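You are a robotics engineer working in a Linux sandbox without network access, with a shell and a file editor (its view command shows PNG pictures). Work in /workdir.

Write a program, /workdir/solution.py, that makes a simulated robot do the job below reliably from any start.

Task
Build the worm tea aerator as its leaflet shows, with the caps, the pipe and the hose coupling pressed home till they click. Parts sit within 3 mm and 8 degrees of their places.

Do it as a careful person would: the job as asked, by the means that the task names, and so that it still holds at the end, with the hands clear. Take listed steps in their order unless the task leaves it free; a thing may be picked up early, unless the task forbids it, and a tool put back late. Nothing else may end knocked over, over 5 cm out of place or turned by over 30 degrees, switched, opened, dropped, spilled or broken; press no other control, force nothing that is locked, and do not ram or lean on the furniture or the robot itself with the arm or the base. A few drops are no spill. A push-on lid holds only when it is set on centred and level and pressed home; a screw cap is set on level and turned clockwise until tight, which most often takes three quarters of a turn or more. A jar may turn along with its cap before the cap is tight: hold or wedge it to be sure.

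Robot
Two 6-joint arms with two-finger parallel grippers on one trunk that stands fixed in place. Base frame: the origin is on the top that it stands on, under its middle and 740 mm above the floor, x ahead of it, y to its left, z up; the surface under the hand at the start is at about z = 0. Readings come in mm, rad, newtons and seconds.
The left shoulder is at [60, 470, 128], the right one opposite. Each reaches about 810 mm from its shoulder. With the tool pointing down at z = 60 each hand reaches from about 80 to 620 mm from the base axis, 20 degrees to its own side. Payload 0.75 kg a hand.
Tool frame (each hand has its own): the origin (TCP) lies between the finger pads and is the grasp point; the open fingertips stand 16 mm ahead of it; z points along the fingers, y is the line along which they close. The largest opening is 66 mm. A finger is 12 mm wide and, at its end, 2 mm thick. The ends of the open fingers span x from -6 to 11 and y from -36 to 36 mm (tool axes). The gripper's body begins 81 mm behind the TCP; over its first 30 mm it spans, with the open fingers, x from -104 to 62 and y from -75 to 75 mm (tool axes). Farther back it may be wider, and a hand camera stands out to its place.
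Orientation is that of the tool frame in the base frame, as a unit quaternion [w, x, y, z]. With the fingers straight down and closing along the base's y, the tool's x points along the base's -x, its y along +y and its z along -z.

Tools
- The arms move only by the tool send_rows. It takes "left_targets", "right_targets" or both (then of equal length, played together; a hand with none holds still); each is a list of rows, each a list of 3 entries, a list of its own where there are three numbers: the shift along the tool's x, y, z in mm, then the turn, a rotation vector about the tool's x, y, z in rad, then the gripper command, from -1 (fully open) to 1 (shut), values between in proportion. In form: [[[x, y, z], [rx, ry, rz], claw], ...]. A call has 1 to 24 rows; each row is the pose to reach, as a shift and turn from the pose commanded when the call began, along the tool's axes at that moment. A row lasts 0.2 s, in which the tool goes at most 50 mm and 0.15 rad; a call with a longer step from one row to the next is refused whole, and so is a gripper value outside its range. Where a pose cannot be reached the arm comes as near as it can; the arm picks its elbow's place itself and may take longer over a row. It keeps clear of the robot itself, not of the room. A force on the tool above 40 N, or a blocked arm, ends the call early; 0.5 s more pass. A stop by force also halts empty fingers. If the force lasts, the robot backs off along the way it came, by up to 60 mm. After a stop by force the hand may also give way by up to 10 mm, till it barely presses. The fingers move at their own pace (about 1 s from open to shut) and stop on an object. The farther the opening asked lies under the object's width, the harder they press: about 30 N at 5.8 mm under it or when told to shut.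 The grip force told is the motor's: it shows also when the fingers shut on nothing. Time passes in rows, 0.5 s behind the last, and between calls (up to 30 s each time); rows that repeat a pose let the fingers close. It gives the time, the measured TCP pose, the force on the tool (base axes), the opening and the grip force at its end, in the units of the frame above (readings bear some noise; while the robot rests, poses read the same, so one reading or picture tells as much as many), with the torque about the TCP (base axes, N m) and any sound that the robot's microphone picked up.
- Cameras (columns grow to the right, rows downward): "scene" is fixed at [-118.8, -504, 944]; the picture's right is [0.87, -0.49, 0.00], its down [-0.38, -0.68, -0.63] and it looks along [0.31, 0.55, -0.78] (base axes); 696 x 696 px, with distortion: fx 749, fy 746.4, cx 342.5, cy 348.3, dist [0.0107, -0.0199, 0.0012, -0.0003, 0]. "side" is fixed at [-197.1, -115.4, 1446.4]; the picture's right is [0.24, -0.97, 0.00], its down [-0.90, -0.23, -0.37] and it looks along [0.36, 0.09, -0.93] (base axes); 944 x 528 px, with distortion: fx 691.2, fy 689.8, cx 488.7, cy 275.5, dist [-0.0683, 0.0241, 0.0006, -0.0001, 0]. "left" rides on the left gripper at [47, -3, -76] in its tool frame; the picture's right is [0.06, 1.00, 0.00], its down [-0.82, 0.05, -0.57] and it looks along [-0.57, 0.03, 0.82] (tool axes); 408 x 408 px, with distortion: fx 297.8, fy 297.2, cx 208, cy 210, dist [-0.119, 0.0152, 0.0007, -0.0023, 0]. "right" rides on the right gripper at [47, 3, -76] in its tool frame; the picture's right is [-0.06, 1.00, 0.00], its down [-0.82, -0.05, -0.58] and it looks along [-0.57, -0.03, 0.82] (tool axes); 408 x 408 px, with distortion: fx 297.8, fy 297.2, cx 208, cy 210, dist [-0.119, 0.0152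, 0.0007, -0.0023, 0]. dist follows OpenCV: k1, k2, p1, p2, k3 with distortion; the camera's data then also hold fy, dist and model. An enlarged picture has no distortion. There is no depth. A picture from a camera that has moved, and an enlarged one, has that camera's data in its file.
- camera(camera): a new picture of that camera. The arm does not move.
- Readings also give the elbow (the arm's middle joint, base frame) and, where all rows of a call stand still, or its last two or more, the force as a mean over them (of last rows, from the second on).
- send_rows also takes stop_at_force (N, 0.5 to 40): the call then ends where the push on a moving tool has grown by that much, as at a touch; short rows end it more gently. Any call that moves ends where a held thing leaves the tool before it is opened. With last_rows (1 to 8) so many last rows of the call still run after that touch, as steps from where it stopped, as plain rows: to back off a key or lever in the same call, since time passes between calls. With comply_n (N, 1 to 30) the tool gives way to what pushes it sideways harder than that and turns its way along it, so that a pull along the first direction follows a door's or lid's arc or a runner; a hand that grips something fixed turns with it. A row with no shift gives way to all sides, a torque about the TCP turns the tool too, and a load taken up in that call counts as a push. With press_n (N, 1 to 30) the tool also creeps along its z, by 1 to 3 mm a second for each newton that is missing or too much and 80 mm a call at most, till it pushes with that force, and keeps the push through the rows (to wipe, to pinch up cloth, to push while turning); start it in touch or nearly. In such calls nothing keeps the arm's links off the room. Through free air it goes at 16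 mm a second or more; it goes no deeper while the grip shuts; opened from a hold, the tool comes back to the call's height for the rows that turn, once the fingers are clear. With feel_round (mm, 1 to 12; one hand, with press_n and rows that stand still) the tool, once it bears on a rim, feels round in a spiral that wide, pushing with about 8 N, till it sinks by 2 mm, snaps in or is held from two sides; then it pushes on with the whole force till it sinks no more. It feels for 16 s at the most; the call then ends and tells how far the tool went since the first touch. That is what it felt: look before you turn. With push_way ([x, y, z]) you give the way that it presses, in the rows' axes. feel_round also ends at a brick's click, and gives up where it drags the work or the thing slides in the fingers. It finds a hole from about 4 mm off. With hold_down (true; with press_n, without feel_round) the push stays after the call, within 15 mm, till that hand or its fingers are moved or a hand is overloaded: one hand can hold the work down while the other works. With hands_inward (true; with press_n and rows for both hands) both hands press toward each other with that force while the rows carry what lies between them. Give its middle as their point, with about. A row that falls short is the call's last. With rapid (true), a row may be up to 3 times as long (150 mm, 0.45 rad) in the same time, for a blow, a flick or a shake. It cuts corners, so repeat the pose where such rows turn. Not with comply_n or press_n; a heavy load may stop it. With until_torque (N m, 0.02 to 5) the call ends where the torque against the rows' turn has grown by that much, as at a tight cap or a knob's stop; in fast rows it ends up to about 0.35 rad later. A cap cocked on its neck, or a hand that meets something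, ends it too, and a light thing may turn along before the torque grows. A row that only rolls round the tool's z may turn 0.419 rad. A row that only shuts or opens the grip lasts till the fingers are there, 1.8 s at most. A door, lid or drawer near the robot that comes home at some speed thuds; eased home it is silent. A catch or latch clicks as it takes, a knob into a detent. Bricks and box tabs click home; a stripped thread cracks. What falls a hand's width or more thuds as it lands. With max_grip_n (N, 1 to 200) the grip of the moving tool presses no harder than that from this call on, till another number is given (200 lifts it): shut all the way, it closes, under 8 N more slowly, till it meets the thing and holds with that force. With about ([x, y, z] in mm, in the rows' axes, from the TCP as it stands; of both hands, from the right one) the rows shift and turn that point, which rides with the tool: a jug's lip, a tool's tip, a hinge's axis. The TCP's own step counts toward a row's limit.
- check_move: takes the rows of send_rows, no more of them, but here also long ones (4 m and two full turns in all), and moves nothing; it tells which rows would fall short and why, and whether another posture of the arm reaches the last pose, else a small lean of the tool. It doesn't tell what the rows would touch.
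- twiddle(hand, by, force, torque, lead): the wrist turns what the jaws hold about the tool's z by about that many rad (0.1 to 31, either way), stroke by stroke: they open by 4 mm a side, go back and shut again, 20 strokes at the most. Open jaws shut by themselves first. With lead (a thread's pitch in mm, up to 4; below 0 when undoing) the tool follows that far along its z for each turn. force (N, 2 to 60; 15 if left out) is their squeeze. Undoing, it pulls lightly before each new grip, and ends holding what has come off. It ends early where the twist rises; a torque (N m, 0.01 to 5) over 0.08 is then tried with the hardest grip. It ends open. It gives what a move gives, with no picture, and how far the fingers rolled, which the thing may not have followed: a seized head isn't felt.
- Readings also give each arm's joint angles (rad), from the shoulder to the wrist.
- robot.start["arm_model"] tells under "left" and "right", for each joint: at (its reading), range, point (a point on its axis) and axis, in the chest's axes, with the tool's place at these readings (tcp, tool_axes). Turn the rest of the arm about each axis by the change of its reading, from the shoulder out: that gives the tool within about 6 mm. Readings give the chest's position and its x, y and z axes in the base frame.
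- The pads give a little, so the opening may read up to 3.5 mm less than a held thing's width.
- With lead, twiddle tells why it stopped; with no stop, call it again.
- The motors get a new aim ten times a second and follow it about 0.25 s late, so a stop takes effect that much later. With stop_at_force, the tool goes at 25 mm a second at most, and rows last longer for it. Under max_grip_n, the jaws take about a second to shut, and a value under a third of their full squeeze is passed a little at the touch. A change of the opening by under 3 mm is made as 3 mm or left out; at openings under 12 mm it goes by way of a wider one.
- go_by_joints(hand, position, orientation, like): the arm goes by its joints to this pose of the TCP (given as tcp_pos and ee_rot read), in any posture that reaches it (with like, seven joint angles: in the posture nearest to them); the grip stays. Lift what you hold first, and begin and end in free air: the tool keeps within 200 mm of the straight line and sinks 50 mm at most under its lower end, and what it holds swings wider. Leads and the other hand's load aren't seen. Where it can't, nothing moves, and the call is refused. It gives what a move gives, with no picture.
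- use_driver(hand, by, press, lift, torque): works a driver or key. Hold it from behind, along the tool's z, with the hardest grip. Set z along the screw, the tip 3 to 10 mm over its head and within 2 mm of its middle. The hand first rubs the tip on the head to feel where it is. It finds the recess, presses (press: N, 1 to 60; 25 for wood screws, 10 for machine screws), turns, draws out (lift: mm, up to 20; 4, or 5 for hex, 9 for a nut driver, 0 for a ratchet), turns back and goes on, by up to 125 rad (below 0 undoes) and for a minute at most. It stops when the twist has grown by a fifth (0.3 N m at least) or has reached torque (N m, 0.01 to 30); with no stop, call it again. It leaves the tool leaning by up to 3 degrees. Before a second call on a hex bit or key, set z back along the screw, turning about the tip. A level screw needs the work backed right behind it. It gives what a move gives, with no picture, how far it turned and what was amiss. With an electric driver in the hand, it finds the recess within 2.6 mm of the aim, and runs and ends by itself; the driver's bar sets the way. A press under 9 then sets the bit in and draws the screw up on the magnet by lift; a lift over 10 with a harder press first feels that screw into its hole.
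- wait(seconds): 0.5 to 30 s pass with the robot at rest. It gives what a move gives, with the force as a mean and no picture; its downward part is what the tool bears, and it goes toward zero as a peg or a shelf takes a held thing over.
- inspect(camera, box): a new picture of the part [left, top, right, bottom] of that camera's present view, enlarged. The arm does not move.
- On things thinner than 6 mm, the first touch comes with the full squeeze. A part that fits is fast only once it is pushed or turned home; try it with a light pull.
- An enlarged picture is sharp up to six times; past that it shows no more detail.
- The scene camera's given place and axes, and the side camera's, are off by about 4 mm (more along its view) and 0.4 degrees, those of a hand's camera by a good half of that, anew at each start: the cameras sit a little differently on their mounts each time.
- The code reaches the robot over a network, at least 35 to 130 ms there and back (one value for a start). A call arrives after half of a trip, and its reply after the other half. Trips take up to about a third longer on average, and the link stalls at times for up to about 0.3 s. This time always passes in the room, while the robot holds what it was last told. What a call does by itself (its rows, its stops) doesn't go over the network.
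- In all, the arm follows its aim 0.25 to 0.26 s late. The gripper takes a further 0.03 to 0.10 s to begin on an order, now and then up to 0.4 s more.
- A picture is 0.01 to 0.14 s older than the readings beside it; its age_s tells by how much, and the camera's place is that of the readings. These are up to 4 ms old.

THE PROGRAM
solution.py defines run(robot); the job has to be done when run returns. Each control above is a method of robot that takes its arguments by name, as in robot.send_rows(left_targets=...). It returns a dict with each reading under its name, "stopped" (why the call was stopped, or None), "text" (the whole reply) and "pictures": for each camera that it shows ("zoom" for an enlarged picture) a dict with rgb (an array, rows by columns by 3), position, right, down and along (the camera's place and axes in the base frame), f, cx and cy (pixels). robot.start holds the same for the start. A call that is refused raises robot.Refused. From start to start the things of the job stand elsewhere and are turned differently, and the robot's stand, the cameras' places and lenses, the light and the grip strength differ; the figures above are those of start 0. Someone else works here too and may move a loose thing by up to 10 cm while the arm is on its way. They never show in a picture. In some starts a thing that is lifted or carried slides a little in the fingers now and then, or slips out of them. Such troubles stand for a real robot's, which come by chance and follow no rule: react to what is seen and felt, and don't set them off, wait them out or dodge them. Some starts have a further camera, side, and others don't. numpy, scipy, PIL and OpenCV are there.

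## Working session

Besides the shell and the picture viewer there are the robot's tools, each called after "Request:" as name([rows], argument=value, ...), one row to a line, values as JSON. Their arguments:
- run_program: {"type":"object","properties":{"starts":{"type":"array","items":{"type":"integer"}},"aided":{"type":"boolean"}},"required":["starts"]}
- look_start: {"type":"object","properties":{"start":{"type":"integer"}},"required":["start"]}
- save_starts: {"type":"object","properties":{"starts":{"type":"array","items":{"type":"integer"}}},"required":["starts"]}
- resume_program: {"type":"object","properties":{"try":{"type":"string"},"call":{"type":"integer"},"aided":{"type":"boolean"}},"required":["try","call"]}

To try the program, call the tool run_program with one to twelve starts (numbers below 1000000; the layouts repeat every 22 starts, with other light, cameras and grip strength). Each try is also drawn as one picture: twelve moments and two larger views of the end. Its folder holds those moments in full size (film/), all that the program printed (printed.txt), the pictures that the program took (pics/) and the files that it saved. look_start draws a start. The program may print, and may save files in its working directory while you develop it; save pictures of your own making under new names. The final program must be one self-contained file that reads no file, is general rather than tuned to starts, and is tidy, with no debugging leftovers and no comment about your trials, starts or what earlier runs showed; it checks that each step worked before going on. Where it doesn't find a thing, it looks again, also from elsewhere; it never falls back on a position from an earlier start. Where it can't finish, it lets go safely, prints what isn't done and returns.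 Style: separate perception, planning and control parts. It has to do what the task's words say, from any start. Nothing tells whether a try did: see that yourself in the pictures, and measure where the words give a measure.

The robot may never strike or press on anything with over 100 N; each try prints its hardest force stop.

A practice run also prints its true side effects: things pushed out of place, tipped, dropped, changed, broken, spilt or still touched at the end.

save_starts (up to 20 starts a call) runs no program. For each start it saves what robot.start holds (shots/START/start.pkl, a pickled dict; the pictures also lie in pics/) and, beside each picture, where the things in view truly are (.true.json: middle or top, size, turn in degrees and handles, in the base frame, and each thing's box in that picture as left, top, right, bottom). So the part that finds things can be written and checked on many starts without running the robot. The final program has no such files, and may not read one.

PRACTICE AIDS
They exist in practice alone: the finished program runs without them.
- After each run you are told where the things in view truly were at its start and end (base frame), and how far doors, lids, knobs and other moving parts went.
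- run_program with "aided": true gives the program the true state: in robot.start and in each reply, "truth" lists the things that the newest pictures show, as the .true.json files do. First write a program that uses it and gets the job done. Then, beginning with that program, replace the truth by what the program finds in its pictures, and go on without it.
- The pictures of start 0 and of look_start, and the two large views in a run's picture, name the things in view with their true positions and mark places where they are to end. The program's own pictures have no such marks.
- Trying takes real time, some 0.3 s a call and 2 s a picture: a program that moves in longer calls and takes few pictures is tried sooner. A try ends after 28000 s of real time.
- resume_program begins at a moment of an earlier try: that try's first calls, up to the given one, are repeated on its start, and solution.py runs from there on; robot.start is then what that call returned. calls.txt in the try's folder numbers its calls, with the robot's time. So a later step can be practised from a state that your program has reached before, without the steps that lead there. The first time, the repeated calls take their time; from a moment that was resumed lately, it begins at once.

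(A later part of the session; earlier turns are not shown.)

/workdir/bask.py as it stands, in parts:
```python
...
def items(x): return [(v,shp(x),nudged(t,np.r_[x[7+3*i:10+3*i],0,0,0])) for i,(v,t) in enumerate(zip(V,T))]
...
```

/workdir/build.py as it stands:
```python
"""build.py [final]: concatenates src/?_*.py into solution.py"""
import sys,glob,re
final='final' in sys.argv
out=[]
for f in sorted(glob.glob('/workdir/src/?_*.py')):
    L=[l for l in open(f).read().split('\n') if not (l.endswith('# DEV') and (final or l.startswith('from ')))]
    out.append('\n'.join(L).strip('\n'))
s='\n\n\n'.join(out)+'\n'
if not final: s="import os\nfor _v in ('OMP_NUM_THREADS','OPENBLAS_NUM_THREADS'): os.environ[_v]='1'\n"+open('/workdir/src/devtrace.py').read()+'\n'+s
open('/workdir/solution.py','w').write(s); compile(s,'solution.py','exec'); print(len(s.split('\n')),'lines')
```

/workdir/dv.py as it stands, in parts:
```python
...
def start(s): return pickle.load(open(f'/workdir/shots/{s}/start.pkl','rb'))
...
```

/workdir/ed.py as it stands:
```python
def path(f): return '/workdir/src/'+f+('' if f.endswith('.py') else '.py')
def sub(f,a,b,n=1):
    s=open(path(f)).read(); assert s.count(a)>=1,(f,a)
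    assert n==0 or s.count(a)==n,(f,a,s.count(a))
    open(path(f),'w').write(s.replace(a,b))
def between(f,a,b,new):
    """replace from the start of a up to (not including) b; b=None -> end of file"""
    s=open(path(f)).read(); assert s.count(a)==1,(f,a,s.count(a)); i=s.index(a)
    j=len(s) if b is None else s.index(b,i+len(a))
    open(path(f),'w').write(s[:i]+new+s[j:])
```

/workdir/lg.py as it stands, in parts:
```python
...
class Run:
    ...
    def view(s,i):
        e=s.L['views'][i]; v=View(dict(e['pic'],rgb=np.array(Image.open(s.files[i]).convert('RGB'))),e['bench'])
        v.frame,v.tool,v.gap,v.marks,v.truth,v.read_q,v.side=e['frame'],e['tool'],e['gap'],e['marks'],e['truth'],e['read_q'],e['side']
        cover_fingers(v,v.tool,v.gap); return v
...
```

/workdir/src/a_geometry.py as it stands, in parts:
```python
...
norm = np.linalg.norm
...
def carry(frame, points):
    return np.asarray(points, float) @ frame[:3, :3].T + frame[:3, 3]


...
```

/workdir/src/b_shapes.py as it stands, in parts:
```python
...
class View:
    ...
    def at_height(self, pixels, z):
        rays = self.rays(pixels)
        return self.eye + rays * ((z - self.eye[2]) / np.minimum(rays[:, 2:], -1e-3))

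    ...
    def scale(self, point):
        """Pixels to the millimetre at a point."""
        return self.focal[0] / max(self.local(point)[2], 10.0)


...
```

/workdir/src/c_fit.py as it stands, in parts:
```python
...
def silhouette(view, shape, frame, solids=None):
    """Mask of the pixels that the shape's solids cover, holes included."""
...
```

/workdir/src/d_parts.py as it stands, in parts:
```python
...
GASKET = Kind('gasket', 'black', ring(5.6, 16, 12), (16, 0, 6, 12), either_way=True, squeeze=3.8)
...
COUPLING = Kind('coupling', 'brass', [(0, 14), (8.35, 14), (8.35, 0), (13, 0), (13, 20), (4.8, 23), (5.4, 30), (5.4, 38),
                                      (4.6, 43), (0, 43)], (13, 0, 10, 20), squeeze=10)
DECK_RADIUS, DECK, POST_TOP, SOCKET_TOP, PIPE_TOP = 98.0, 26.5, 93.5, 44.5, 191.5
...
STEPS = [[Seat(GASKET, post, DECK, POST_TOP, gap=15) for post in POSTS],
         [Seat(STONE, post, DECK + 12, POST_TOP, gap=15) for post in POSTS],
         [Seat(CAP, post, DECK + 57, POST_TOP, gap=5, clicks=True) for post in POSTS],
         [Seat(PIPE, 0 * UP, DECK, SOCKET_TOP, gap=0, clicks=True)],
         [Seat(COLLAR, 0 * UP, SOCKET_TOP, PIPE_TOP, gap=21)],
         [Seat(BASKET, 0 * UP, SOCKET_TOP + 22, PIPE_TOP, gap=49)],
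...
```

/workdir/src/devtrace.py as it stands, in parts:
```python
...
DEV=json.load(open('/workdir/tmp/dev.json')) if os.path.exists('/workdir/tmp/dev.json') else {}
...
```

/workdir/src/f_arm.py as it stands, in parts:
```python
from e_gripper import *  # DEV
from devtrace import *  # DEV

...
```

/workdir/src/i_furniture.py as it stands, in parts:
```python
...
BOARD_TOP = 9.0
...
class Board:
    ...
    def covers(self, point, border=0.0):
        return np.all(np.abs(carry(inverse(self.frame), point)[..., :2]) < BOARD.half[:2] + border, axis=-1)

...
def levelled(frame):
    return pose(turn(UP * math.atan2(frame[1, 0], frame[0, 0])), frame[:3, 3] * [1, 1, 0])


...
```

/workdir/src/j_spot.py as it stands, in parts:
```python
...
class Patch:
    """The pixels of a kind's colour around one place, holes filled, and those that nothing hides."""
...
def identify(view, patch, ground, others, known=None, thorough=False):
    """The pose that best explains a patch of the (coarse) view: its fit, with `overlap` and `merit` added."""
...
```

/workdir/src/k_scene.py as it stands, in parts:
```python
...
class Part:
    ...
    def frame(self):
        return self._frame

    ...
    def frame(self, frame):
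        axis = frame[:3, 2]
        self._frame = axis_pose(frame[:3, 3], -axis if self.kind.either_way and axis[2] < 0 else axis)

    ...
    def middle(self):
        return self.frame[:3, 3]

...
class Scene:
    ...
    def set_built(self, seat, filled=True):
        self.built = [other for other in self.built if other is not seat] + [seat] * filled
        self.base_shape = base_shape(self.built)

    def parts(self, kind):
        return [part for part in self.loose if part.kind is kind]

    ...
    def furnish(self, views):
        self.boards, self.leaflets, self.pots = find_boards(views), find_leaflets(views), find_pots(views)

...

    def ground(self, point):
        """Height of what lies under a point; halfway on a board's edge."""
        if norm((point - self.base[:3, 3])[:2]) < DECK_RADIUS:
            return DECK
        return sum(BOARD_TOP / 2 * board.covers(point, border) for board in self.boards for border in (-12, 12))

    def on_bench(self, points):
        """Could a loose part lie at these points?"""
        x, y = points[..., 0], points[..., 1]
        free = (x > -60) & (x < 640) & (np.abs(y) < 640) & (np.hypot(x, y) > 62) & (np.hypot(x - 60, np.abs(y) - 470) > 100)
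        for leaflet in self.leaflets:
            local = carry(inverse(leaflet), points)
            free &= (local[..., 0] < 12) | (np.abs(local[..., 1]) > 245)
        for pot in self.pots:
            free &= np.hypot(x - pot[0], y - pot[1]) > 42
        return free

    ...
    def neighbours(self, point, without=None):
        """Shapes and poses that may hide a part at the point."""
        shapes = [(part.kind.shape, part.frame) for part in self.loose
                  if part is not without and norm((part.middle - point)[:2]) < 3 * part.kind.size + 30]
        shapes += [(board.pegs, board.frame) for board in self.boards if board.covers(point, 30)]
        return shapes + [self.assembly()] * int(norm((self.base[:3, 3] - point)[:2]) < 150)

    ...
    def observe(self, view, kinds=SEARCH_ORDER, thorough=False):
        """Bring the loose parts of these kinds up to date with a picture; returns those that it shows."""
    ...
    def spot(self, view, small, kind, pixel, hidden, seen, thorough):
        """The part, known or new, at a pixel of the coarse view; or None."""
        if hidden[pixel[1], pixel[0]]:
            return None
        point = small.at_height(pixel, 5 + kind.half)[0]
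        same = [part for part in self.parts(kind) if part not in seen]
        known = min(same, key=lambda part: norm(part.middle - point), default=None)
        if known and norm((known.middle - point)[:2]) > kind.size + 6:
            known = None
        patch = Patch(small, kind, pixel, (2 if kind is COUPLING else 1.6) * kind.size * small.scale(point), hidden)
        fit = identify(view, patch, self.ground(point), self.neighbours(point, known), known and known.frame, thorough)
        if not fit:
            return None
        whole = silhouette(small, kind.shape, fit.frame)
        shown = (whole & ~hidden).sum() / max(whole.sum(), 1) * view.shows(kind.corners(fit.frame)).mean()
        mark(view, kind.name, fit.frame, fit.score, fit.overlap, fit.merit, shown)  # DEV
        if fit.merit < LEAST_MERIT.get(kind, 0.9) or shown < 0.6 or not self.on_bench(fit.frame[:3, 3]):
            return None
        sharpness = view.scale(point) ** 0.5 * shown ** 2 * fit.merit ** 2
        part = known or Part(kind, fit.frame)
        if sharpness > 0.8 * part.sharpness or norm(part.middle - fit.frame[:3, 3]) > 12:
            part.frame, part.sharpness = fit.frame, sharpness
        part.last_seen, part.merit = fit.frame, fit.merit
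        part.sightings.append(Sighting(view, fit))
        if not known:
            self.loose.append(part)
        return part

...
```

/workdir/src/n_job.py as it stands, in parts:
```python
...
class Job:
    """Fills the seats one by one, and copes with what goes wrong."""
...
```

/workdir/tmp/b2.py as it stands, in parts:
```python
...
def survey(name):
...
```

```bash
cd /workdir && awk 'NR>=85 && NR<=404' runs/016_start2/trace.txt | grep -v check_move | cut -c1-170 | head -75; grep -c check_move runs/016_start2/trace.txt; python3 lg.py 016_start2 51 53 56 59 62 70 74 86
```

```text
 280.1 c156 v50 done gasket False 0.90
 280.1 c156 v50 take gasket [395.43  35.17  14.91] [-0.77 -0.64  0.1 ] left lean -38.00 cost 2.45 staging
 287.6 c159 v52    enlarged 0.96 [385.36  47.41  38.33] [-0.71 -0.7   0.02]
 294.6 c162 v53    follow 0.17 0.13 115 [ 1.99 -5.26  0.26]
 294.6 c162 v53 TROUBLE Trouble the gasket has moved
 294.6 c162 v53 take gasket [385.36  47.41  38.33] [-0.71 -0.7   0.02] left lean 45.00 cost 6.17 
 299.9 c165 v55    enlarged 0.96 [385.36  47.41  38.33] [-0.71 -0.7   0.02]
 299.9 c165 v55    follow 0.66 0.66 50 [-1.06  1.09  1.77]
 309.6 c168 v56    follow 0.15 0.16 124 [-0.53  4.54  1.43]
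 309.6 c168 v56 TROUBLE Trouble the gasket has moved
 309.6 c168 v56 take gasket [384.29  48.5   40.1 ] [-0.71 -0.7   0.02] left lean -36.00 cost 10.18 
 318.3 c172 v58    enlarged 0.96 [384.29  48.5   40.1 ] [-0.71 -0.7   0.02]
 318.3 c172 v58    follow 0.64 0.64 50 [ 0.32 -0.6  -1.06]
 325.8 c175 v59    follow 0.12 0.07 120 [ 0.86  0.86 -0.09]
 325.8 c175 v59 TROUBLE Trouble the gasket has moved
 325.8 c175 v59 take gasket [384.62  47.91  39.04] [-0.71 -0.7   0.02] left lean -36.00 cost 7.76 
 331.0 c178 v61    enlarged 0.92 [384.62  47.91  39.04] [-0.71 -0.7   0.02]
 340.5 c181 v62    follow 0.15 0.16 120 [-2.32  2.96  1.86]
 340.5 c181 v62 TROUBLE Trouble the gasket has moved
 340.5 c181 v62 take gasket [396.93  36.36  15.58] [-0.71 -0.7   0.01] NO PLAN staging
 350.5 c183 v63 take gasket [396.93  36.36  15.58] [-0.71 -0.7   0.01] NO PLAN staging
 358.1 c185 v64 take gasket [396.93  36.36  15.58] [-0.71 -0.7   0.01] NO PLAN staging
 365.7 c187 v65 take gasket [396.93  36.36  15.58] [-0.71 -0.7   0.01] NO PLAN staging
 373.4 c189 v66 take gasket [396.93  36.36  15.58] [-0.71 -0.7   0.01] NO PLAN staging
 380.9 c191 v67 take gasket [384.62  47.91  39.04] [-0.71 -0.7   0.02] left lean -36.00 cost 11.57 
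 386.2 c194 v69    enlarged 0.92 [384.62  47.91  39.04] [-0.71 -0.7   0.02]
 386.2 c194 v69    follow 0.67 0.67 52 [-0.2   0.63  0.99]
 395.4 c197 v70    follow 0.13 0.15 120 [-1.04  3.82  1.68]
 395.4 c197 v70 TROUBLE Trouble the gasket has moved
 395.4 c197 v70 take gasket [351.2   70.53  38.07] [-0.13 -0.68  0.72] left lean 110.00 cost 5.71 staging
 409.0 c201 v72    enlarged 1.00 [351.2   70.53  38.07] [-0.13 -0.68  0.72]
 409.0 c201 v72    follow 0.16 0.14 87 [-1.77  0.87 -0.19]
 414.4 c204 v74    enlarged 1.00 [351.2   70.53  38.07] [-0.13 -0.68  0.72]
 414.4 c204 v74    follow 0.25 0.19 87 [-0.85  1.81  0.21]
 414.4 c204 v74 TROUBLE Missing the gasket is not where it was
 417.5 c206 v75    searched [(396, 37, 15), (379, 52, 42)]
 425.6 c209 v76    searched [(396, 37, 15)]
 433.8 c212 v77    searched [(396, 36, 15), (380, 67, 39)]
 433.8 c212 v77 take gasket [380.28  66.58  39.03] [-0.2  -0.66  0.72] left lean 30.00 cost 0.19 
 439.8 c215 v79    enlarged 0.92 [380.28  66.58  39.03] [-0.2  -0.66  0.72]
 439.8 c215 v79    follow 0.14 0.09 86 [ 0.65 -0.97  0.13]
 444.5 c218 v81    enlarged 0.92 [380.28  66.58  39.03] [-0.2  -0.66  0.72]
 444.5 c218 v81    follow 0.22 0.18 85 [-0.39 -1.96  0.44]
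 444.5 c218 v81 TROUBLE Missing the gasket is not where it was
 449.3 c220 v82    searched [(397, 37, 16)]
 456.8 c223 v83    searched [(397, 37, 16)]
 461.7 c225 v84    searched [(397, 37, 16)]
 466.7 c227 v85    searched [(397, 38, 16)]
 466.7 c227 v85 take gasket [397.28  37.74  15.5 ] [0.66 0.75 0.09] left lean 52.00 cost 2.38 
 469.4 c230 v87    enlarged 1.09 [397.28  37.74  15.5 ] [0.66 0.75 0.09]
 469.4 c230 v87    follow 0.57 0.78 85 [-1.16 -2.34 -0.27]
 477.4 c233 v88    follow 0.51 0.73 114 [ 0.61  0.88 -0.2 ]
 477.4 c233 v88    near look [ 0.61  0.88 -1.38] 4.92 lean 52.00
 481.5 c235 v88    grasp miss [ 0.26  0.72 -0.12]
 481.5 c235 v88    grasp miss [ 0.26  0.72 -0.12]
 482.5 c236 v88    gap 30.00 squeeze 7.10
 484.8 c237 v88    seating lean 52.05 drop 0.00 q [-1.35  0.39  1.99  1.56  0.56 -2.07] cost 2.01
 491.6 c240 v89    held 0.76 118 [-1.42 -0.05  0.99 -0.98  3.91  1.43]
 491.6 c240 v89    base 0.85 470 [ 1.6  -0.62  0.73 -0.16 -0.16  0.19]
 491.6 c240 v89    over seat [-1.61 -0.3  22.  ]
 497.7 c243 v90    held 0.79 115 [ 0.04  0.1  -0.02 -0.17  0.06  0.23]
 497.7 c243 v90    base 0.85 462 [-0.14 -0.36  0.85 -0.06  0.05 -0.01]
 497.7 c243 v90    over seat [ 0.32 -0.03  7.59]
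 501.2 c245 v90    settled [-0.1   0.02  3.21]
 504.1 c246 v90    sunk [-0.46 -0.33 -7.9 ] force [0.5 0.9 0.8] sight [ 0.8  -0.56 -0.22]
 504.1 c247 v91    held 0.81 119 [ 0.23 -0.02 -0.52  0.08  0.2  -0.12]
 504.1 c247 v91    seen [-0.96 -0.02 -7.81]
 509.9 c249 v91    down 0.00 [-0.55  0.23  0.87] force [-0.3  1.7  2. ]
 521.1 c253 v92    base 0.81 304 [-0.54  0.12 -0.85 -0.2  -0.07 -0.18]
 521.1 c253 v92    check 0.90 0.92 61 [-0.66  0.24  0.49  0.04 -0.04  0.  ]
 521.1 c253 v92 done gasket False 0.49
284
```

View /workdir/tmp/m.png

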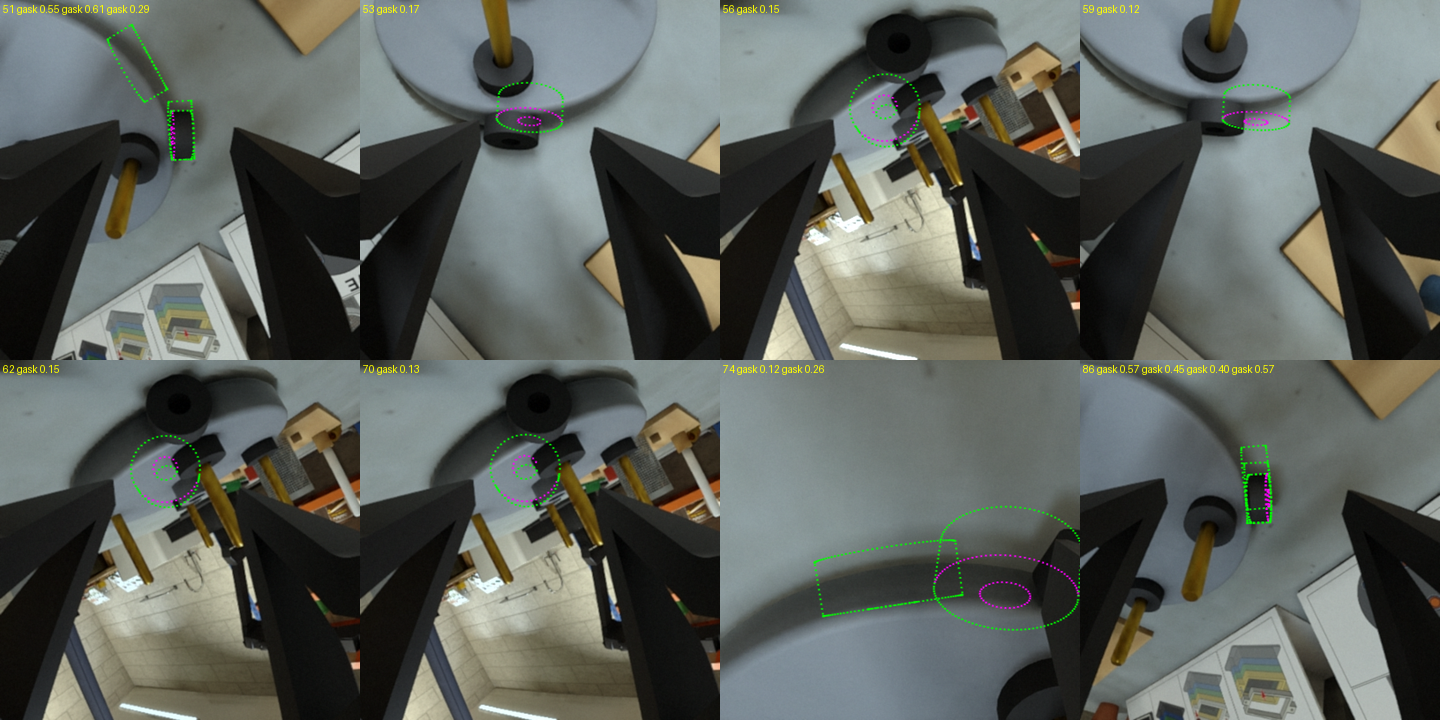

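Request:
resume_program(try="016_start27", call=145)

```text
start 27: the program crashed; ended at 257 s after 0 calls; force stops 0; side effects: none; picture: runs/017_start27/film.png
truly, at the start (base frame, mm): rubber gasket middle [356.0, 328.0, 15.0], turned 44.0 degrees; air stone middle [446.0, 318.0, 23.0], turned 87.0 degrees; rubber gasket middle [342.0, 266.0, 15.0], turned -123.0 degrees; air stone middle [426.0, 392.0, 23.0], turned 52.0 degrees; rubber gasket middle [438.0, 172.0, 6.0], turned 9.0 degrees; air stone middle [408.0, 241.0, 32.0], turned 60.0 degrees; rubber gasket middle [304.0, 387.0, 6.0], turned 9.0 degrees; air stone middle [349.0, 153.0, 32.0], turned 28.0 degrees; spacer collar middle [412.0, -462.0, 16.0], turned -7.0 degrees; mesh basket middle [443.0, -293.0, 40.0], turned -169.0 degrees; basket lid middle [201.0, -202.0, 15.0], turned 1.0 degrees; stone cap middle [216.0, 392.0, 9.0], turned 108.0 degrees; stone cap middle [197.0, 252.0, 9.0], turned 33.0 degrees; stone cap middle [266.0, 312.0, 18.0], turned 16.0 degrees; stone cap middle [424.0, 86.0, 9.0], turned -11.0 degrees; air pipe middle [369.0, -413.0, 92.0], turned -87.0 degrees
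truly, at the end (base frame, mm): rubber gasket middle [375.0, 9.0, 92.0], turned 17.0 degrees; air stone middle [446.0, 318.0, 23.0], turned 87.0 degrees; rubber gasket middle [275.0, -89.0, 33.0], turned 157.0 degrees; air stone middle [426.0, 392.0, 23.0], turned 52.0 degrees; rubber gasket middle [375.0, -89.0, 33.0], turned 92.0 degrees; air stone middle [408.0, 241.0, 32.0], turned 60.0 degrees; rubber gasket middle [304.0, 387.0, 6.0], turned 9.0 degrees; air stone middle [349.0, 153.0, 32.0], turned 28.0 degrees; spacer collar middle [412.0, -462.0, 16.0], turned -7.0 degrees; mesh basket middle [443.0, -293.0, 40.0], turned -169.0 degrees; basket lid middle [201.0, -202.0, 15.0], turned 1.0 degrees; stone cap middle [216.0, 392.0, 9.0], turned 108.0 degrees; stone cap middle [197.0, 252.0, 9.0], turned 33.0 degrees; stone cap middle [266.0, 312.0, 18.0], turned 16.0 degrees; stone cap middle [424.0, 86.0, 9.0], turned -11.0 degrees; air pipe middle [369.0, -413.0, 92.0], turned -87.0 degrees
Traceback (most recent call last):
  File "solution.py", line 2832, in run
    job, trouble = Job(robot), None
                   ~~~^^^^^^^
  File "solution.py", line 2657, in __init__
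    self.arms = [Arm(robot, side) for side in ('left', 'right')]
                 ~~~^^^^^^^^^^^^^
  File "solution.py", line 887, in __init__
    self.spare_view = View(robot.start['pictures'][side])
                           ~~~~~~~~~~~~~~~~~~~~~~~^^^^^^
KeyError: 'right'
```

```bash
cd /workdir && python3 - <<'E'
from ed import *
s=open(path('devtrace')).read()
s+='''def dev_prepare(robot):
    for side in ('left','right'):
        if side not in robot.start['pictures']:
            r=robot.camera(camera=side); robot.start['pictures'][side]=r['pictures'][side]
    if 'left_joint angles' not in robot.start: robot.start.update({k:v for k,v in robot.wait(seconds=0.5).items() if k!='pictures'})
'''
open(path('devtrace'),'w').write(s)
sub('n_job',"    job, trouble = Job(robot), None\n","    dev_prepare(robot)  # DEV\n    job, trouble = Job(robot), None\n")
between('k_scene','''        point = small.at_height(pixel, 5 + kind.half)[0]''','''        whole = silhouette(small''','''        point = small.at_height(pixel, 5 + kind.half)[0]

        def apart(part):
            return norm(part.middle - small.at_height(pixel, part.middle[2])[0])
        known = min((part for part in self.parts(kind) if part not in seen and apart(part) < kind.size + 6), key=apart, default=None)
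        patch = Patch(small, kind, pixel, (2 if kind is COUPLING else 1.6) * kind.size * small.scale(point), hidden)
        grounds = {self.ground(point, -10)} - {DECK} | {self.ground(small.at_height(pixel, DECK + kind.half)[0], 3)} & {DECK}
        fits = [identify(view, patch, ground, self.neighbours(point, known), known and known.frame, thorough) for ground in grounds]
        fit = max(filter(None, fits), key=lambda fit: fit.merit, default=None)
        if not fit:
            return None
''')
between('k_scene','    def ground(self','    def on_bench','''    def ground(self, point, border=0.0):
        """Height of what lies under a point, halfway on a board's edge; the deck counts as wider by `border`."""
        if norm((point - self.base[:3, 3])[:2]) < DECK_RADIUS + border:
            return DECK
        return sum(BOARD_TOP / 2 * board.covers(point, edge) for board in self.boards for edge in (-12, 12))

''')
sub('k_scene',"grounds = {self.ground(point, -10)} - {DECK} | {self.ground(small.at_height(pixel, DECK + kind.half)[0], 3)} & {DECK}",
"low, high = self.ground(point, -10), self.ground(small.at_height(pixel, DECK + kind.half)[0], 3)\n        grounds = [low] * int(low < DECK) + [high] * int(high == DECK)")
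E
cat > tmp/d1.py <<'E'
import sys; sys.path.insert(0,'/workdir'); sys.path.insert(0,'/workdir/tmp')
from b2 import *
import k_scene as K
I.note=lambda *a:0
R,views,arms=survey('016_start2')
sc=Scene(); sc.base=levelled([m for m in R.L['views'][50]['marks'] if m[0]=='base'][0][1]); sc.furnish(views)
for seat in sorted(STEPS[0],key=lambda seat: -norm(carry(sc.base, seat.frame[:3, 3]) - arms['left'].kinematics.shoulder))[:3]: sc.set_built(seat)
K.mark=lambda v,n,f,*r: print('    ',f[:3,3].round(),f[:3,2].round(1),'r%d'%norm((f-sc.base)[:2,3]),np.round(r,2))
for i in (44,51,52,54,57,60,71,75,76,77,78,82,83,86):
    v=R.view(i); sc.loose=[]; print(i); sc.observe(v,[GASKET])
E
python3 tmp/d1.py
```

```text
44
     [394.  38.  17.] [0.7 0.7 0.1] r102 [0.44 0.68 0.78 1.  ]
     [383.  49.  43.] [0.7 0.7 0. ] r104 [0.72 0.87 1.15 1.  ]Traceback (most recent call last):
  File "/workdir/tmp/d1.py", line 10, in <module>
    v=R.view(i); sc.loose=[]; print(i); sc.observe(v,[GASKET])
                                        ~~~~~~~~~~^^^^^^^^^^^^
  File "/workdir/src/k_scene.py", line 150, in observe
    part = self.spot(view, small, kind, pixel, resized(hidden, small), seen, thorough)
  File "/workdir/src/k_scene.py", line 187, in spot
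    part.sightings.append(Sighting(view, fit))
                          ~~~~~~~~^^^^^^^^^^^
  File "/workdir/src/g_calibrate.py", line 59, in __init__
    self.arm, self.read_q = view.arm, view.read_q
                            ^^^^^^^^
AttributeError: 'View' object has no attribute 'arm'
```

```bash
cd /workdir && python3 - <<'E'
from ed import *
sub('k_scene',"        fit = max(filter(None, fits), key=lambda fit: fit.merit, default=None)\n        if not fit:\n            return None\n        whole",
"        fits = [fit for fit, ground in zip(fits, grounds) if fit and (self.ground(fit.frame[:3, 3]) == DECK) == (ground == DECK)]\n        fit = max(fits, key=lambda fit: fit.merit, default=None)\n        if not fit:\n            return None\n        whole")
E
sed -i 's/v=R.view(i); sc.loose/v=R.view(i); v.arm=arms[v.side]; sc.loose/' tmp/d1.py; python3 tmp/d1.py; python3 lg.py 016_start2 r44 r52 r82 r87
```

```text
44
     [394.  38.  17.] [0.7 0.7 0.1] r102 [0.44 0.68 0.78 1.  ]
     [395.  35.  15.] [ 0.8  0.6 -0.1] r101 [0.64 0.85 1.07 1.  ]
51
     [393.  34.  14.] [0.2 0.5 0.9] r98 [0.29 0.64 0.6  0.97]
     [395.  34.  14.] [ 1.  -0.1 -0.2] r100 [0.33 0.78 0.72 0.99]
52
     [396.  33.  12.] [-0.1  0.4  0.9] r100 [0.23 0.64 0.55 1.  ]
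54
     [390.  37.  12.] [-0.2 -0.4  0.9] r98 [0.27 0.61 0.58 1.  ]
     [396.  32.  10.] [-0.4  0.   0.9] r99 [0.31 0.76 0.69 0.97]
57
     [395.  35.  16.] [ 0.8  0.6 -0.1] r100 [0.52 0.7  0.87 1.  ]
60
     [392.  34.  12.] [0.2 0.3 0.9] r98 [0.32 0.61 0.62 0.97]
     [394.  36.  16.] [ 1.   0.1 -0.1] r100 [0.3  0.77 0.68 0.99]
71
     [392.  34.   6.] [0. 0. 1.] r98 [0.27 0.56 0.55 1.  ]
     [395.  35.  15.] [ 0.8  0.6 -0.1] r101 [0.6  0.7  0.95 1.  ]
75
     [396.  37.  16.] [0.7 0.7 0. ] r102 [0.75 0.64 1.07 1.  ]
76
     [398.  38.  15.] [0.6 0.8 0.1] r104 [0.52 0.79 0.92 0.97]
77
     [397.  37.  15.] [ 0.7  0.7 -0. ] r103 [0.75 0.66 1.09 1.  ]
78
     [394.  33.  14.] [ 1.   0.1 -0.1] r99 [0.32 0.82 0.73 0.98]
82
     [395.  36.  16.] [0.7 0.7 0.1] r101 [0.6  0.73 0.96 1.  ]
     [518.  50.  12.] [-0.2  0.3  0.9] r210 [0.3  0.57 0.58 0.5 ]
83
     [387.  43.  15.] [0.5 0.8 0. ] r101 [0.37 0.57 0.65 1.  ]
     [395.  35.  16.] [ 0.8  0.6 -0.2] r101 [0.62 0.83 1.03 1.  ]
86
     [395.  32.  11.] [0.4 0.1 0.9] r98 [0.31 0.62 0.62 0.97]
     [396.  35.  15.] [ 1. -0. -0.] r101 [0.36 0.79 0.76 0.99]
     [380.  48.  16.] [0.5 0.9 0. ] r102 [0.26 0.44 0.48 1.  ]
```

View /workdir/tmp/m.png

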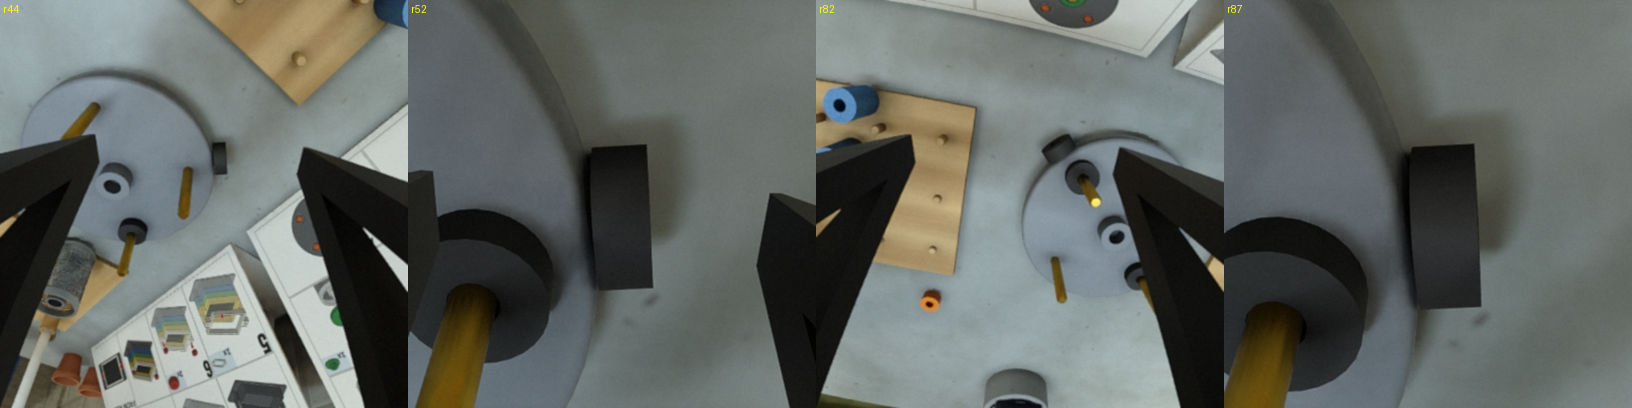

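```bash
cd /workdir && python3 build.py
```

```text
2855 lines
```

Request:
resume_program(try="016_start27", call=145)

```text
start 27: the program ran to its end; ended at 449 s after 107 calls; force stops 0; side effects: none; picture: runs/018_start27/film.png
truly, at the start (base frame, mm): rubber gasket middle [356.0, 328.0, 15.0], turned 44.0 degrees; air stone middle [446.0, 318.0, 23.0], turned 87.0 degrees; rubber gasket middle [342.0, 266.0, 15.0], turned -123.0 degrees; air stone middle [426.0, 392.0, 23.0], turned 52.0 degrees; rubber gasket middle [438.0, 172.0, 6.0], turned 9.0 degrees; air stone middle [408.0, 241.0, 32.0], turned 60.0 degrees; rubber gasket middle [304.0, 387.0, 6.0], turned 9.0 degrees; air stone middle [349.0, 153.0, 32.0], turned 28.0 degrees; spacer collar middle [412.0, -462.0, 16.0], turned -7.0 degrees; mesh basket middle [443.0, -293.0, 40.0], turned -169.0 degrees; basket lid middle [201.0, -202.0, 15.0], turned 1.0 degrees; stone cap middle [216.0, 392.0, 9.0], turned 108.0 degrees; stone cap middle [197.0, 252.0, 9.0], turned 33.0 degrees; stone cap middle [266.0, 312.0, 18.0], turned 16.0 degrees; stone cap middle [424.0, 86.0, 9.0], turned -11.0 degrees; air pipe middle [369.0, -413.0, 92.0], turned -87.0 degrees
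truly, at the end (base frame, mm): rubber gasket middle [375.0, 10.0, 33.0], turned 28.0 degrees; air stone middle [446.0, 318.0, 23.0], turned 87.0 degrees; rubber gasket middle [275.0, -89.0, 33.0], turned 157.0 degrees; air stone middle [426.0, 392.0, 23.0], turned 52.0 degrees; rubber gasket middle [375.0, -89.0, 33.0], turned 92.0 degrees; air stone middle [408.0, 241.0, 32.0], turned 60.0 degrees; rubber gasket middle [275.0, 10.0, 33.0], turned -22.0 degrees; air stone middle [349.0, 153.0, 32.0], turned 28.0 degrees; spacer collar middle [412.0, -462.0, 16.0], turned -7.0 degrees; mesh basket middle [443.0, -293.0, 40.0], turned -169.0 degrees; basket lid middle [201.0, -202.0, 15.0], turned 1.0 degrees; stone cap middle [216.0, 392.0, 9.0], turned 108.0 degrees; stone cap middle [197.0, 252.0, 9.0], turned 33.0 degrees; stone cap middle [266.0, 312.0, 18.0], turned 16.0 degrees; stone cap middle [424.0, 86.0, 9.0], turned -11.0 degrees; air pipe middle [369.0, -413.0, 92.0], turned -87.0 degrees
Not in place or not clicked home: stone, stone, stone, stone, cap, cap, cap, cap, pipe, collar, basket, lid, coupling.
```

```bash
cd /workdir && sed -n 6,60p runs/018_start27/trace.txt | cut -c1-170
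```

```text
 356.1 c65 v27    board 0.91
 356.1 c65 v27    board 0.85
 356.1 c65 v27 survey basket(450,-289,40;1;1.0) stone(410,245,32;0;1.6) stone(352,156,32;0;1.4) lid(207,-201,15;11;1.3) stone(447,322,23;0;1.6) cap(427,90,9;1;1.2) stone(
 373.9 c67 v28    base 0.67 339 [-0.3  -0.05 -0.42 -0.02 -0.   -0.02]
 373.9 c67 v28    check 0.91 0.92 62 [ 0.34  0.4   0.35  0.07 -0.01  0.01]
 373.9 c67 v28 done gasket False 0.35
 376.0 c69 v29    base 0.78 210 [ 0.31 -0.08  0.04 -0.16 -0.14 -0.02]
 376.0 c69 v29    check 0.89 0.92 64 [ 0.02  0.2  -0.1   0.02  0.08  0.01]
 376.0 c69 v29 done gasket False -0.10
 378.5 c71 v30    base 0.79 279 [-0.24  0.06 -0.06 -0.1   0.05  0.05]
 378.5 c71 v30    check 0.10 0.07 62 [ 0.    0.    5.92  0.    0.01 -0.  ]
 378.5 c71 v30    check 0.39 0.49 91 [ 0.03 -0.2  58.15  4.28 -2.64 -0.04]
 383.2 c73 v31    base 0.80 298 [ 0.2  -0.54 -0.14  0.06 -0.33  0.07]
 383.2 c73 v31    check 0.10 0.06 50 [ 0.01  0.01  0.31 -0.02  0.02  0.  ]
 383.2 c73 v31    check 0.46 0.54 66 [-0.04 -0.69 58.7   2.92  0.5  -0.02]
 383.2 c73 v31 done gasket False 58.70
 383.2 c73 v31    thumbing left lean 12.00 depth 58.70 cost 0.40
 389.4 c76 v32    base 0.71 200 [-0.22  0.12  0.62 -0.18 -0.01 -0.19]
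 399.3 c80 v32    thumb [ -0.12   0.1  -56.83] force [-5.2  8.  -1.5]
 405.0 c84 v33    base 0.85 257 [-0.41  0.1  -0.25 -0.21  0.16  0.13]
 405.0 c84 v33    check 0.91 0.92 61 [-0.13 -0.    0.46  0.13  0.04  0.  ]
 405.0 c84 v33 done gasket False 0.46
 405.0 c84 v33 take gasket [305.89 389.77   5.97] [ 0.   -0.02  1.  ] left lean 10.00 cost 0.33 
 412.5 c88 v35    follow 0.91 0.91 0.91 112 [-0.29 -0.16 -0.1 ]
 412.5 c88 v35    near look [-0.29 -0.16 -0.36] 0.00 lean 10.00
 417.8 c90 v35    grasp miss [ 0.64 -0.12  0.9 ]
 417.8 c90 v35    grasp miss [ 0.64 -0.12  0.9 ]
 418.8 c91 v35    gap 29.90 squeeze 7.20
 422.1 c92 v35    seating lean 9.98 drop 0.00 q [-1.13  0.51  1.47  0.    0.99 -0.  ] cost 0.18
 426.1 c94 v36    held 0.82 112 [-0.29  0.05  0.46  0.13  1.32 -0.01]
 426.1 c94 v36    base 0.91 184 [ 0.8   0.21 -0.03  0.   -0.06  0.14]
 426.1 c94 v36    over seat [ 0.69  2.5  22.51]
 428.8 c96 v37    held 0.83 112 [-0.04  0.01  0.05  0.02 -0.09  0.  ]
 428.8 c96 v37    base 0.90 181 [-0.09  0.03 -0.32 -0.01 -0.05 -0.05]
 428.8 c96 v37    over seat [ 0.27 -1.33 10.74]
 430.9 c97 v37    settled [-0.03 -0.    2.27]
 433.1 c98 v37    sunk [-0.57  0.37 -7.36] force [-0.7 -0.1 -0.4] sight [ 0.26 -0.52 -0.81]
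 433.1 c99 v38    held 0.59 114 [ 0.6  -0.09 -1.37  0.16  2.06 -0.03]
 433.1 c99 v38    seen [-1.13  1.29 -6.12]
 438.8 c101 v38    down 0.00 [-0.17 -0.54  2.  ] force [-0.7  2.   0.5]
 444.6 c105 v39    base 0.79 303 [-0.26 -0.15 -0.06 -0.09 -0.14 -0.09]
 444.6 c105 v39    check 0.91 0.92 59 [-0.28 -0.32  0.65  0.07 -0.07  0.01]
 444.6 c105 v39 done gasket False 0.65
 449.1 c106 v39 END cpu 17 real 215
```

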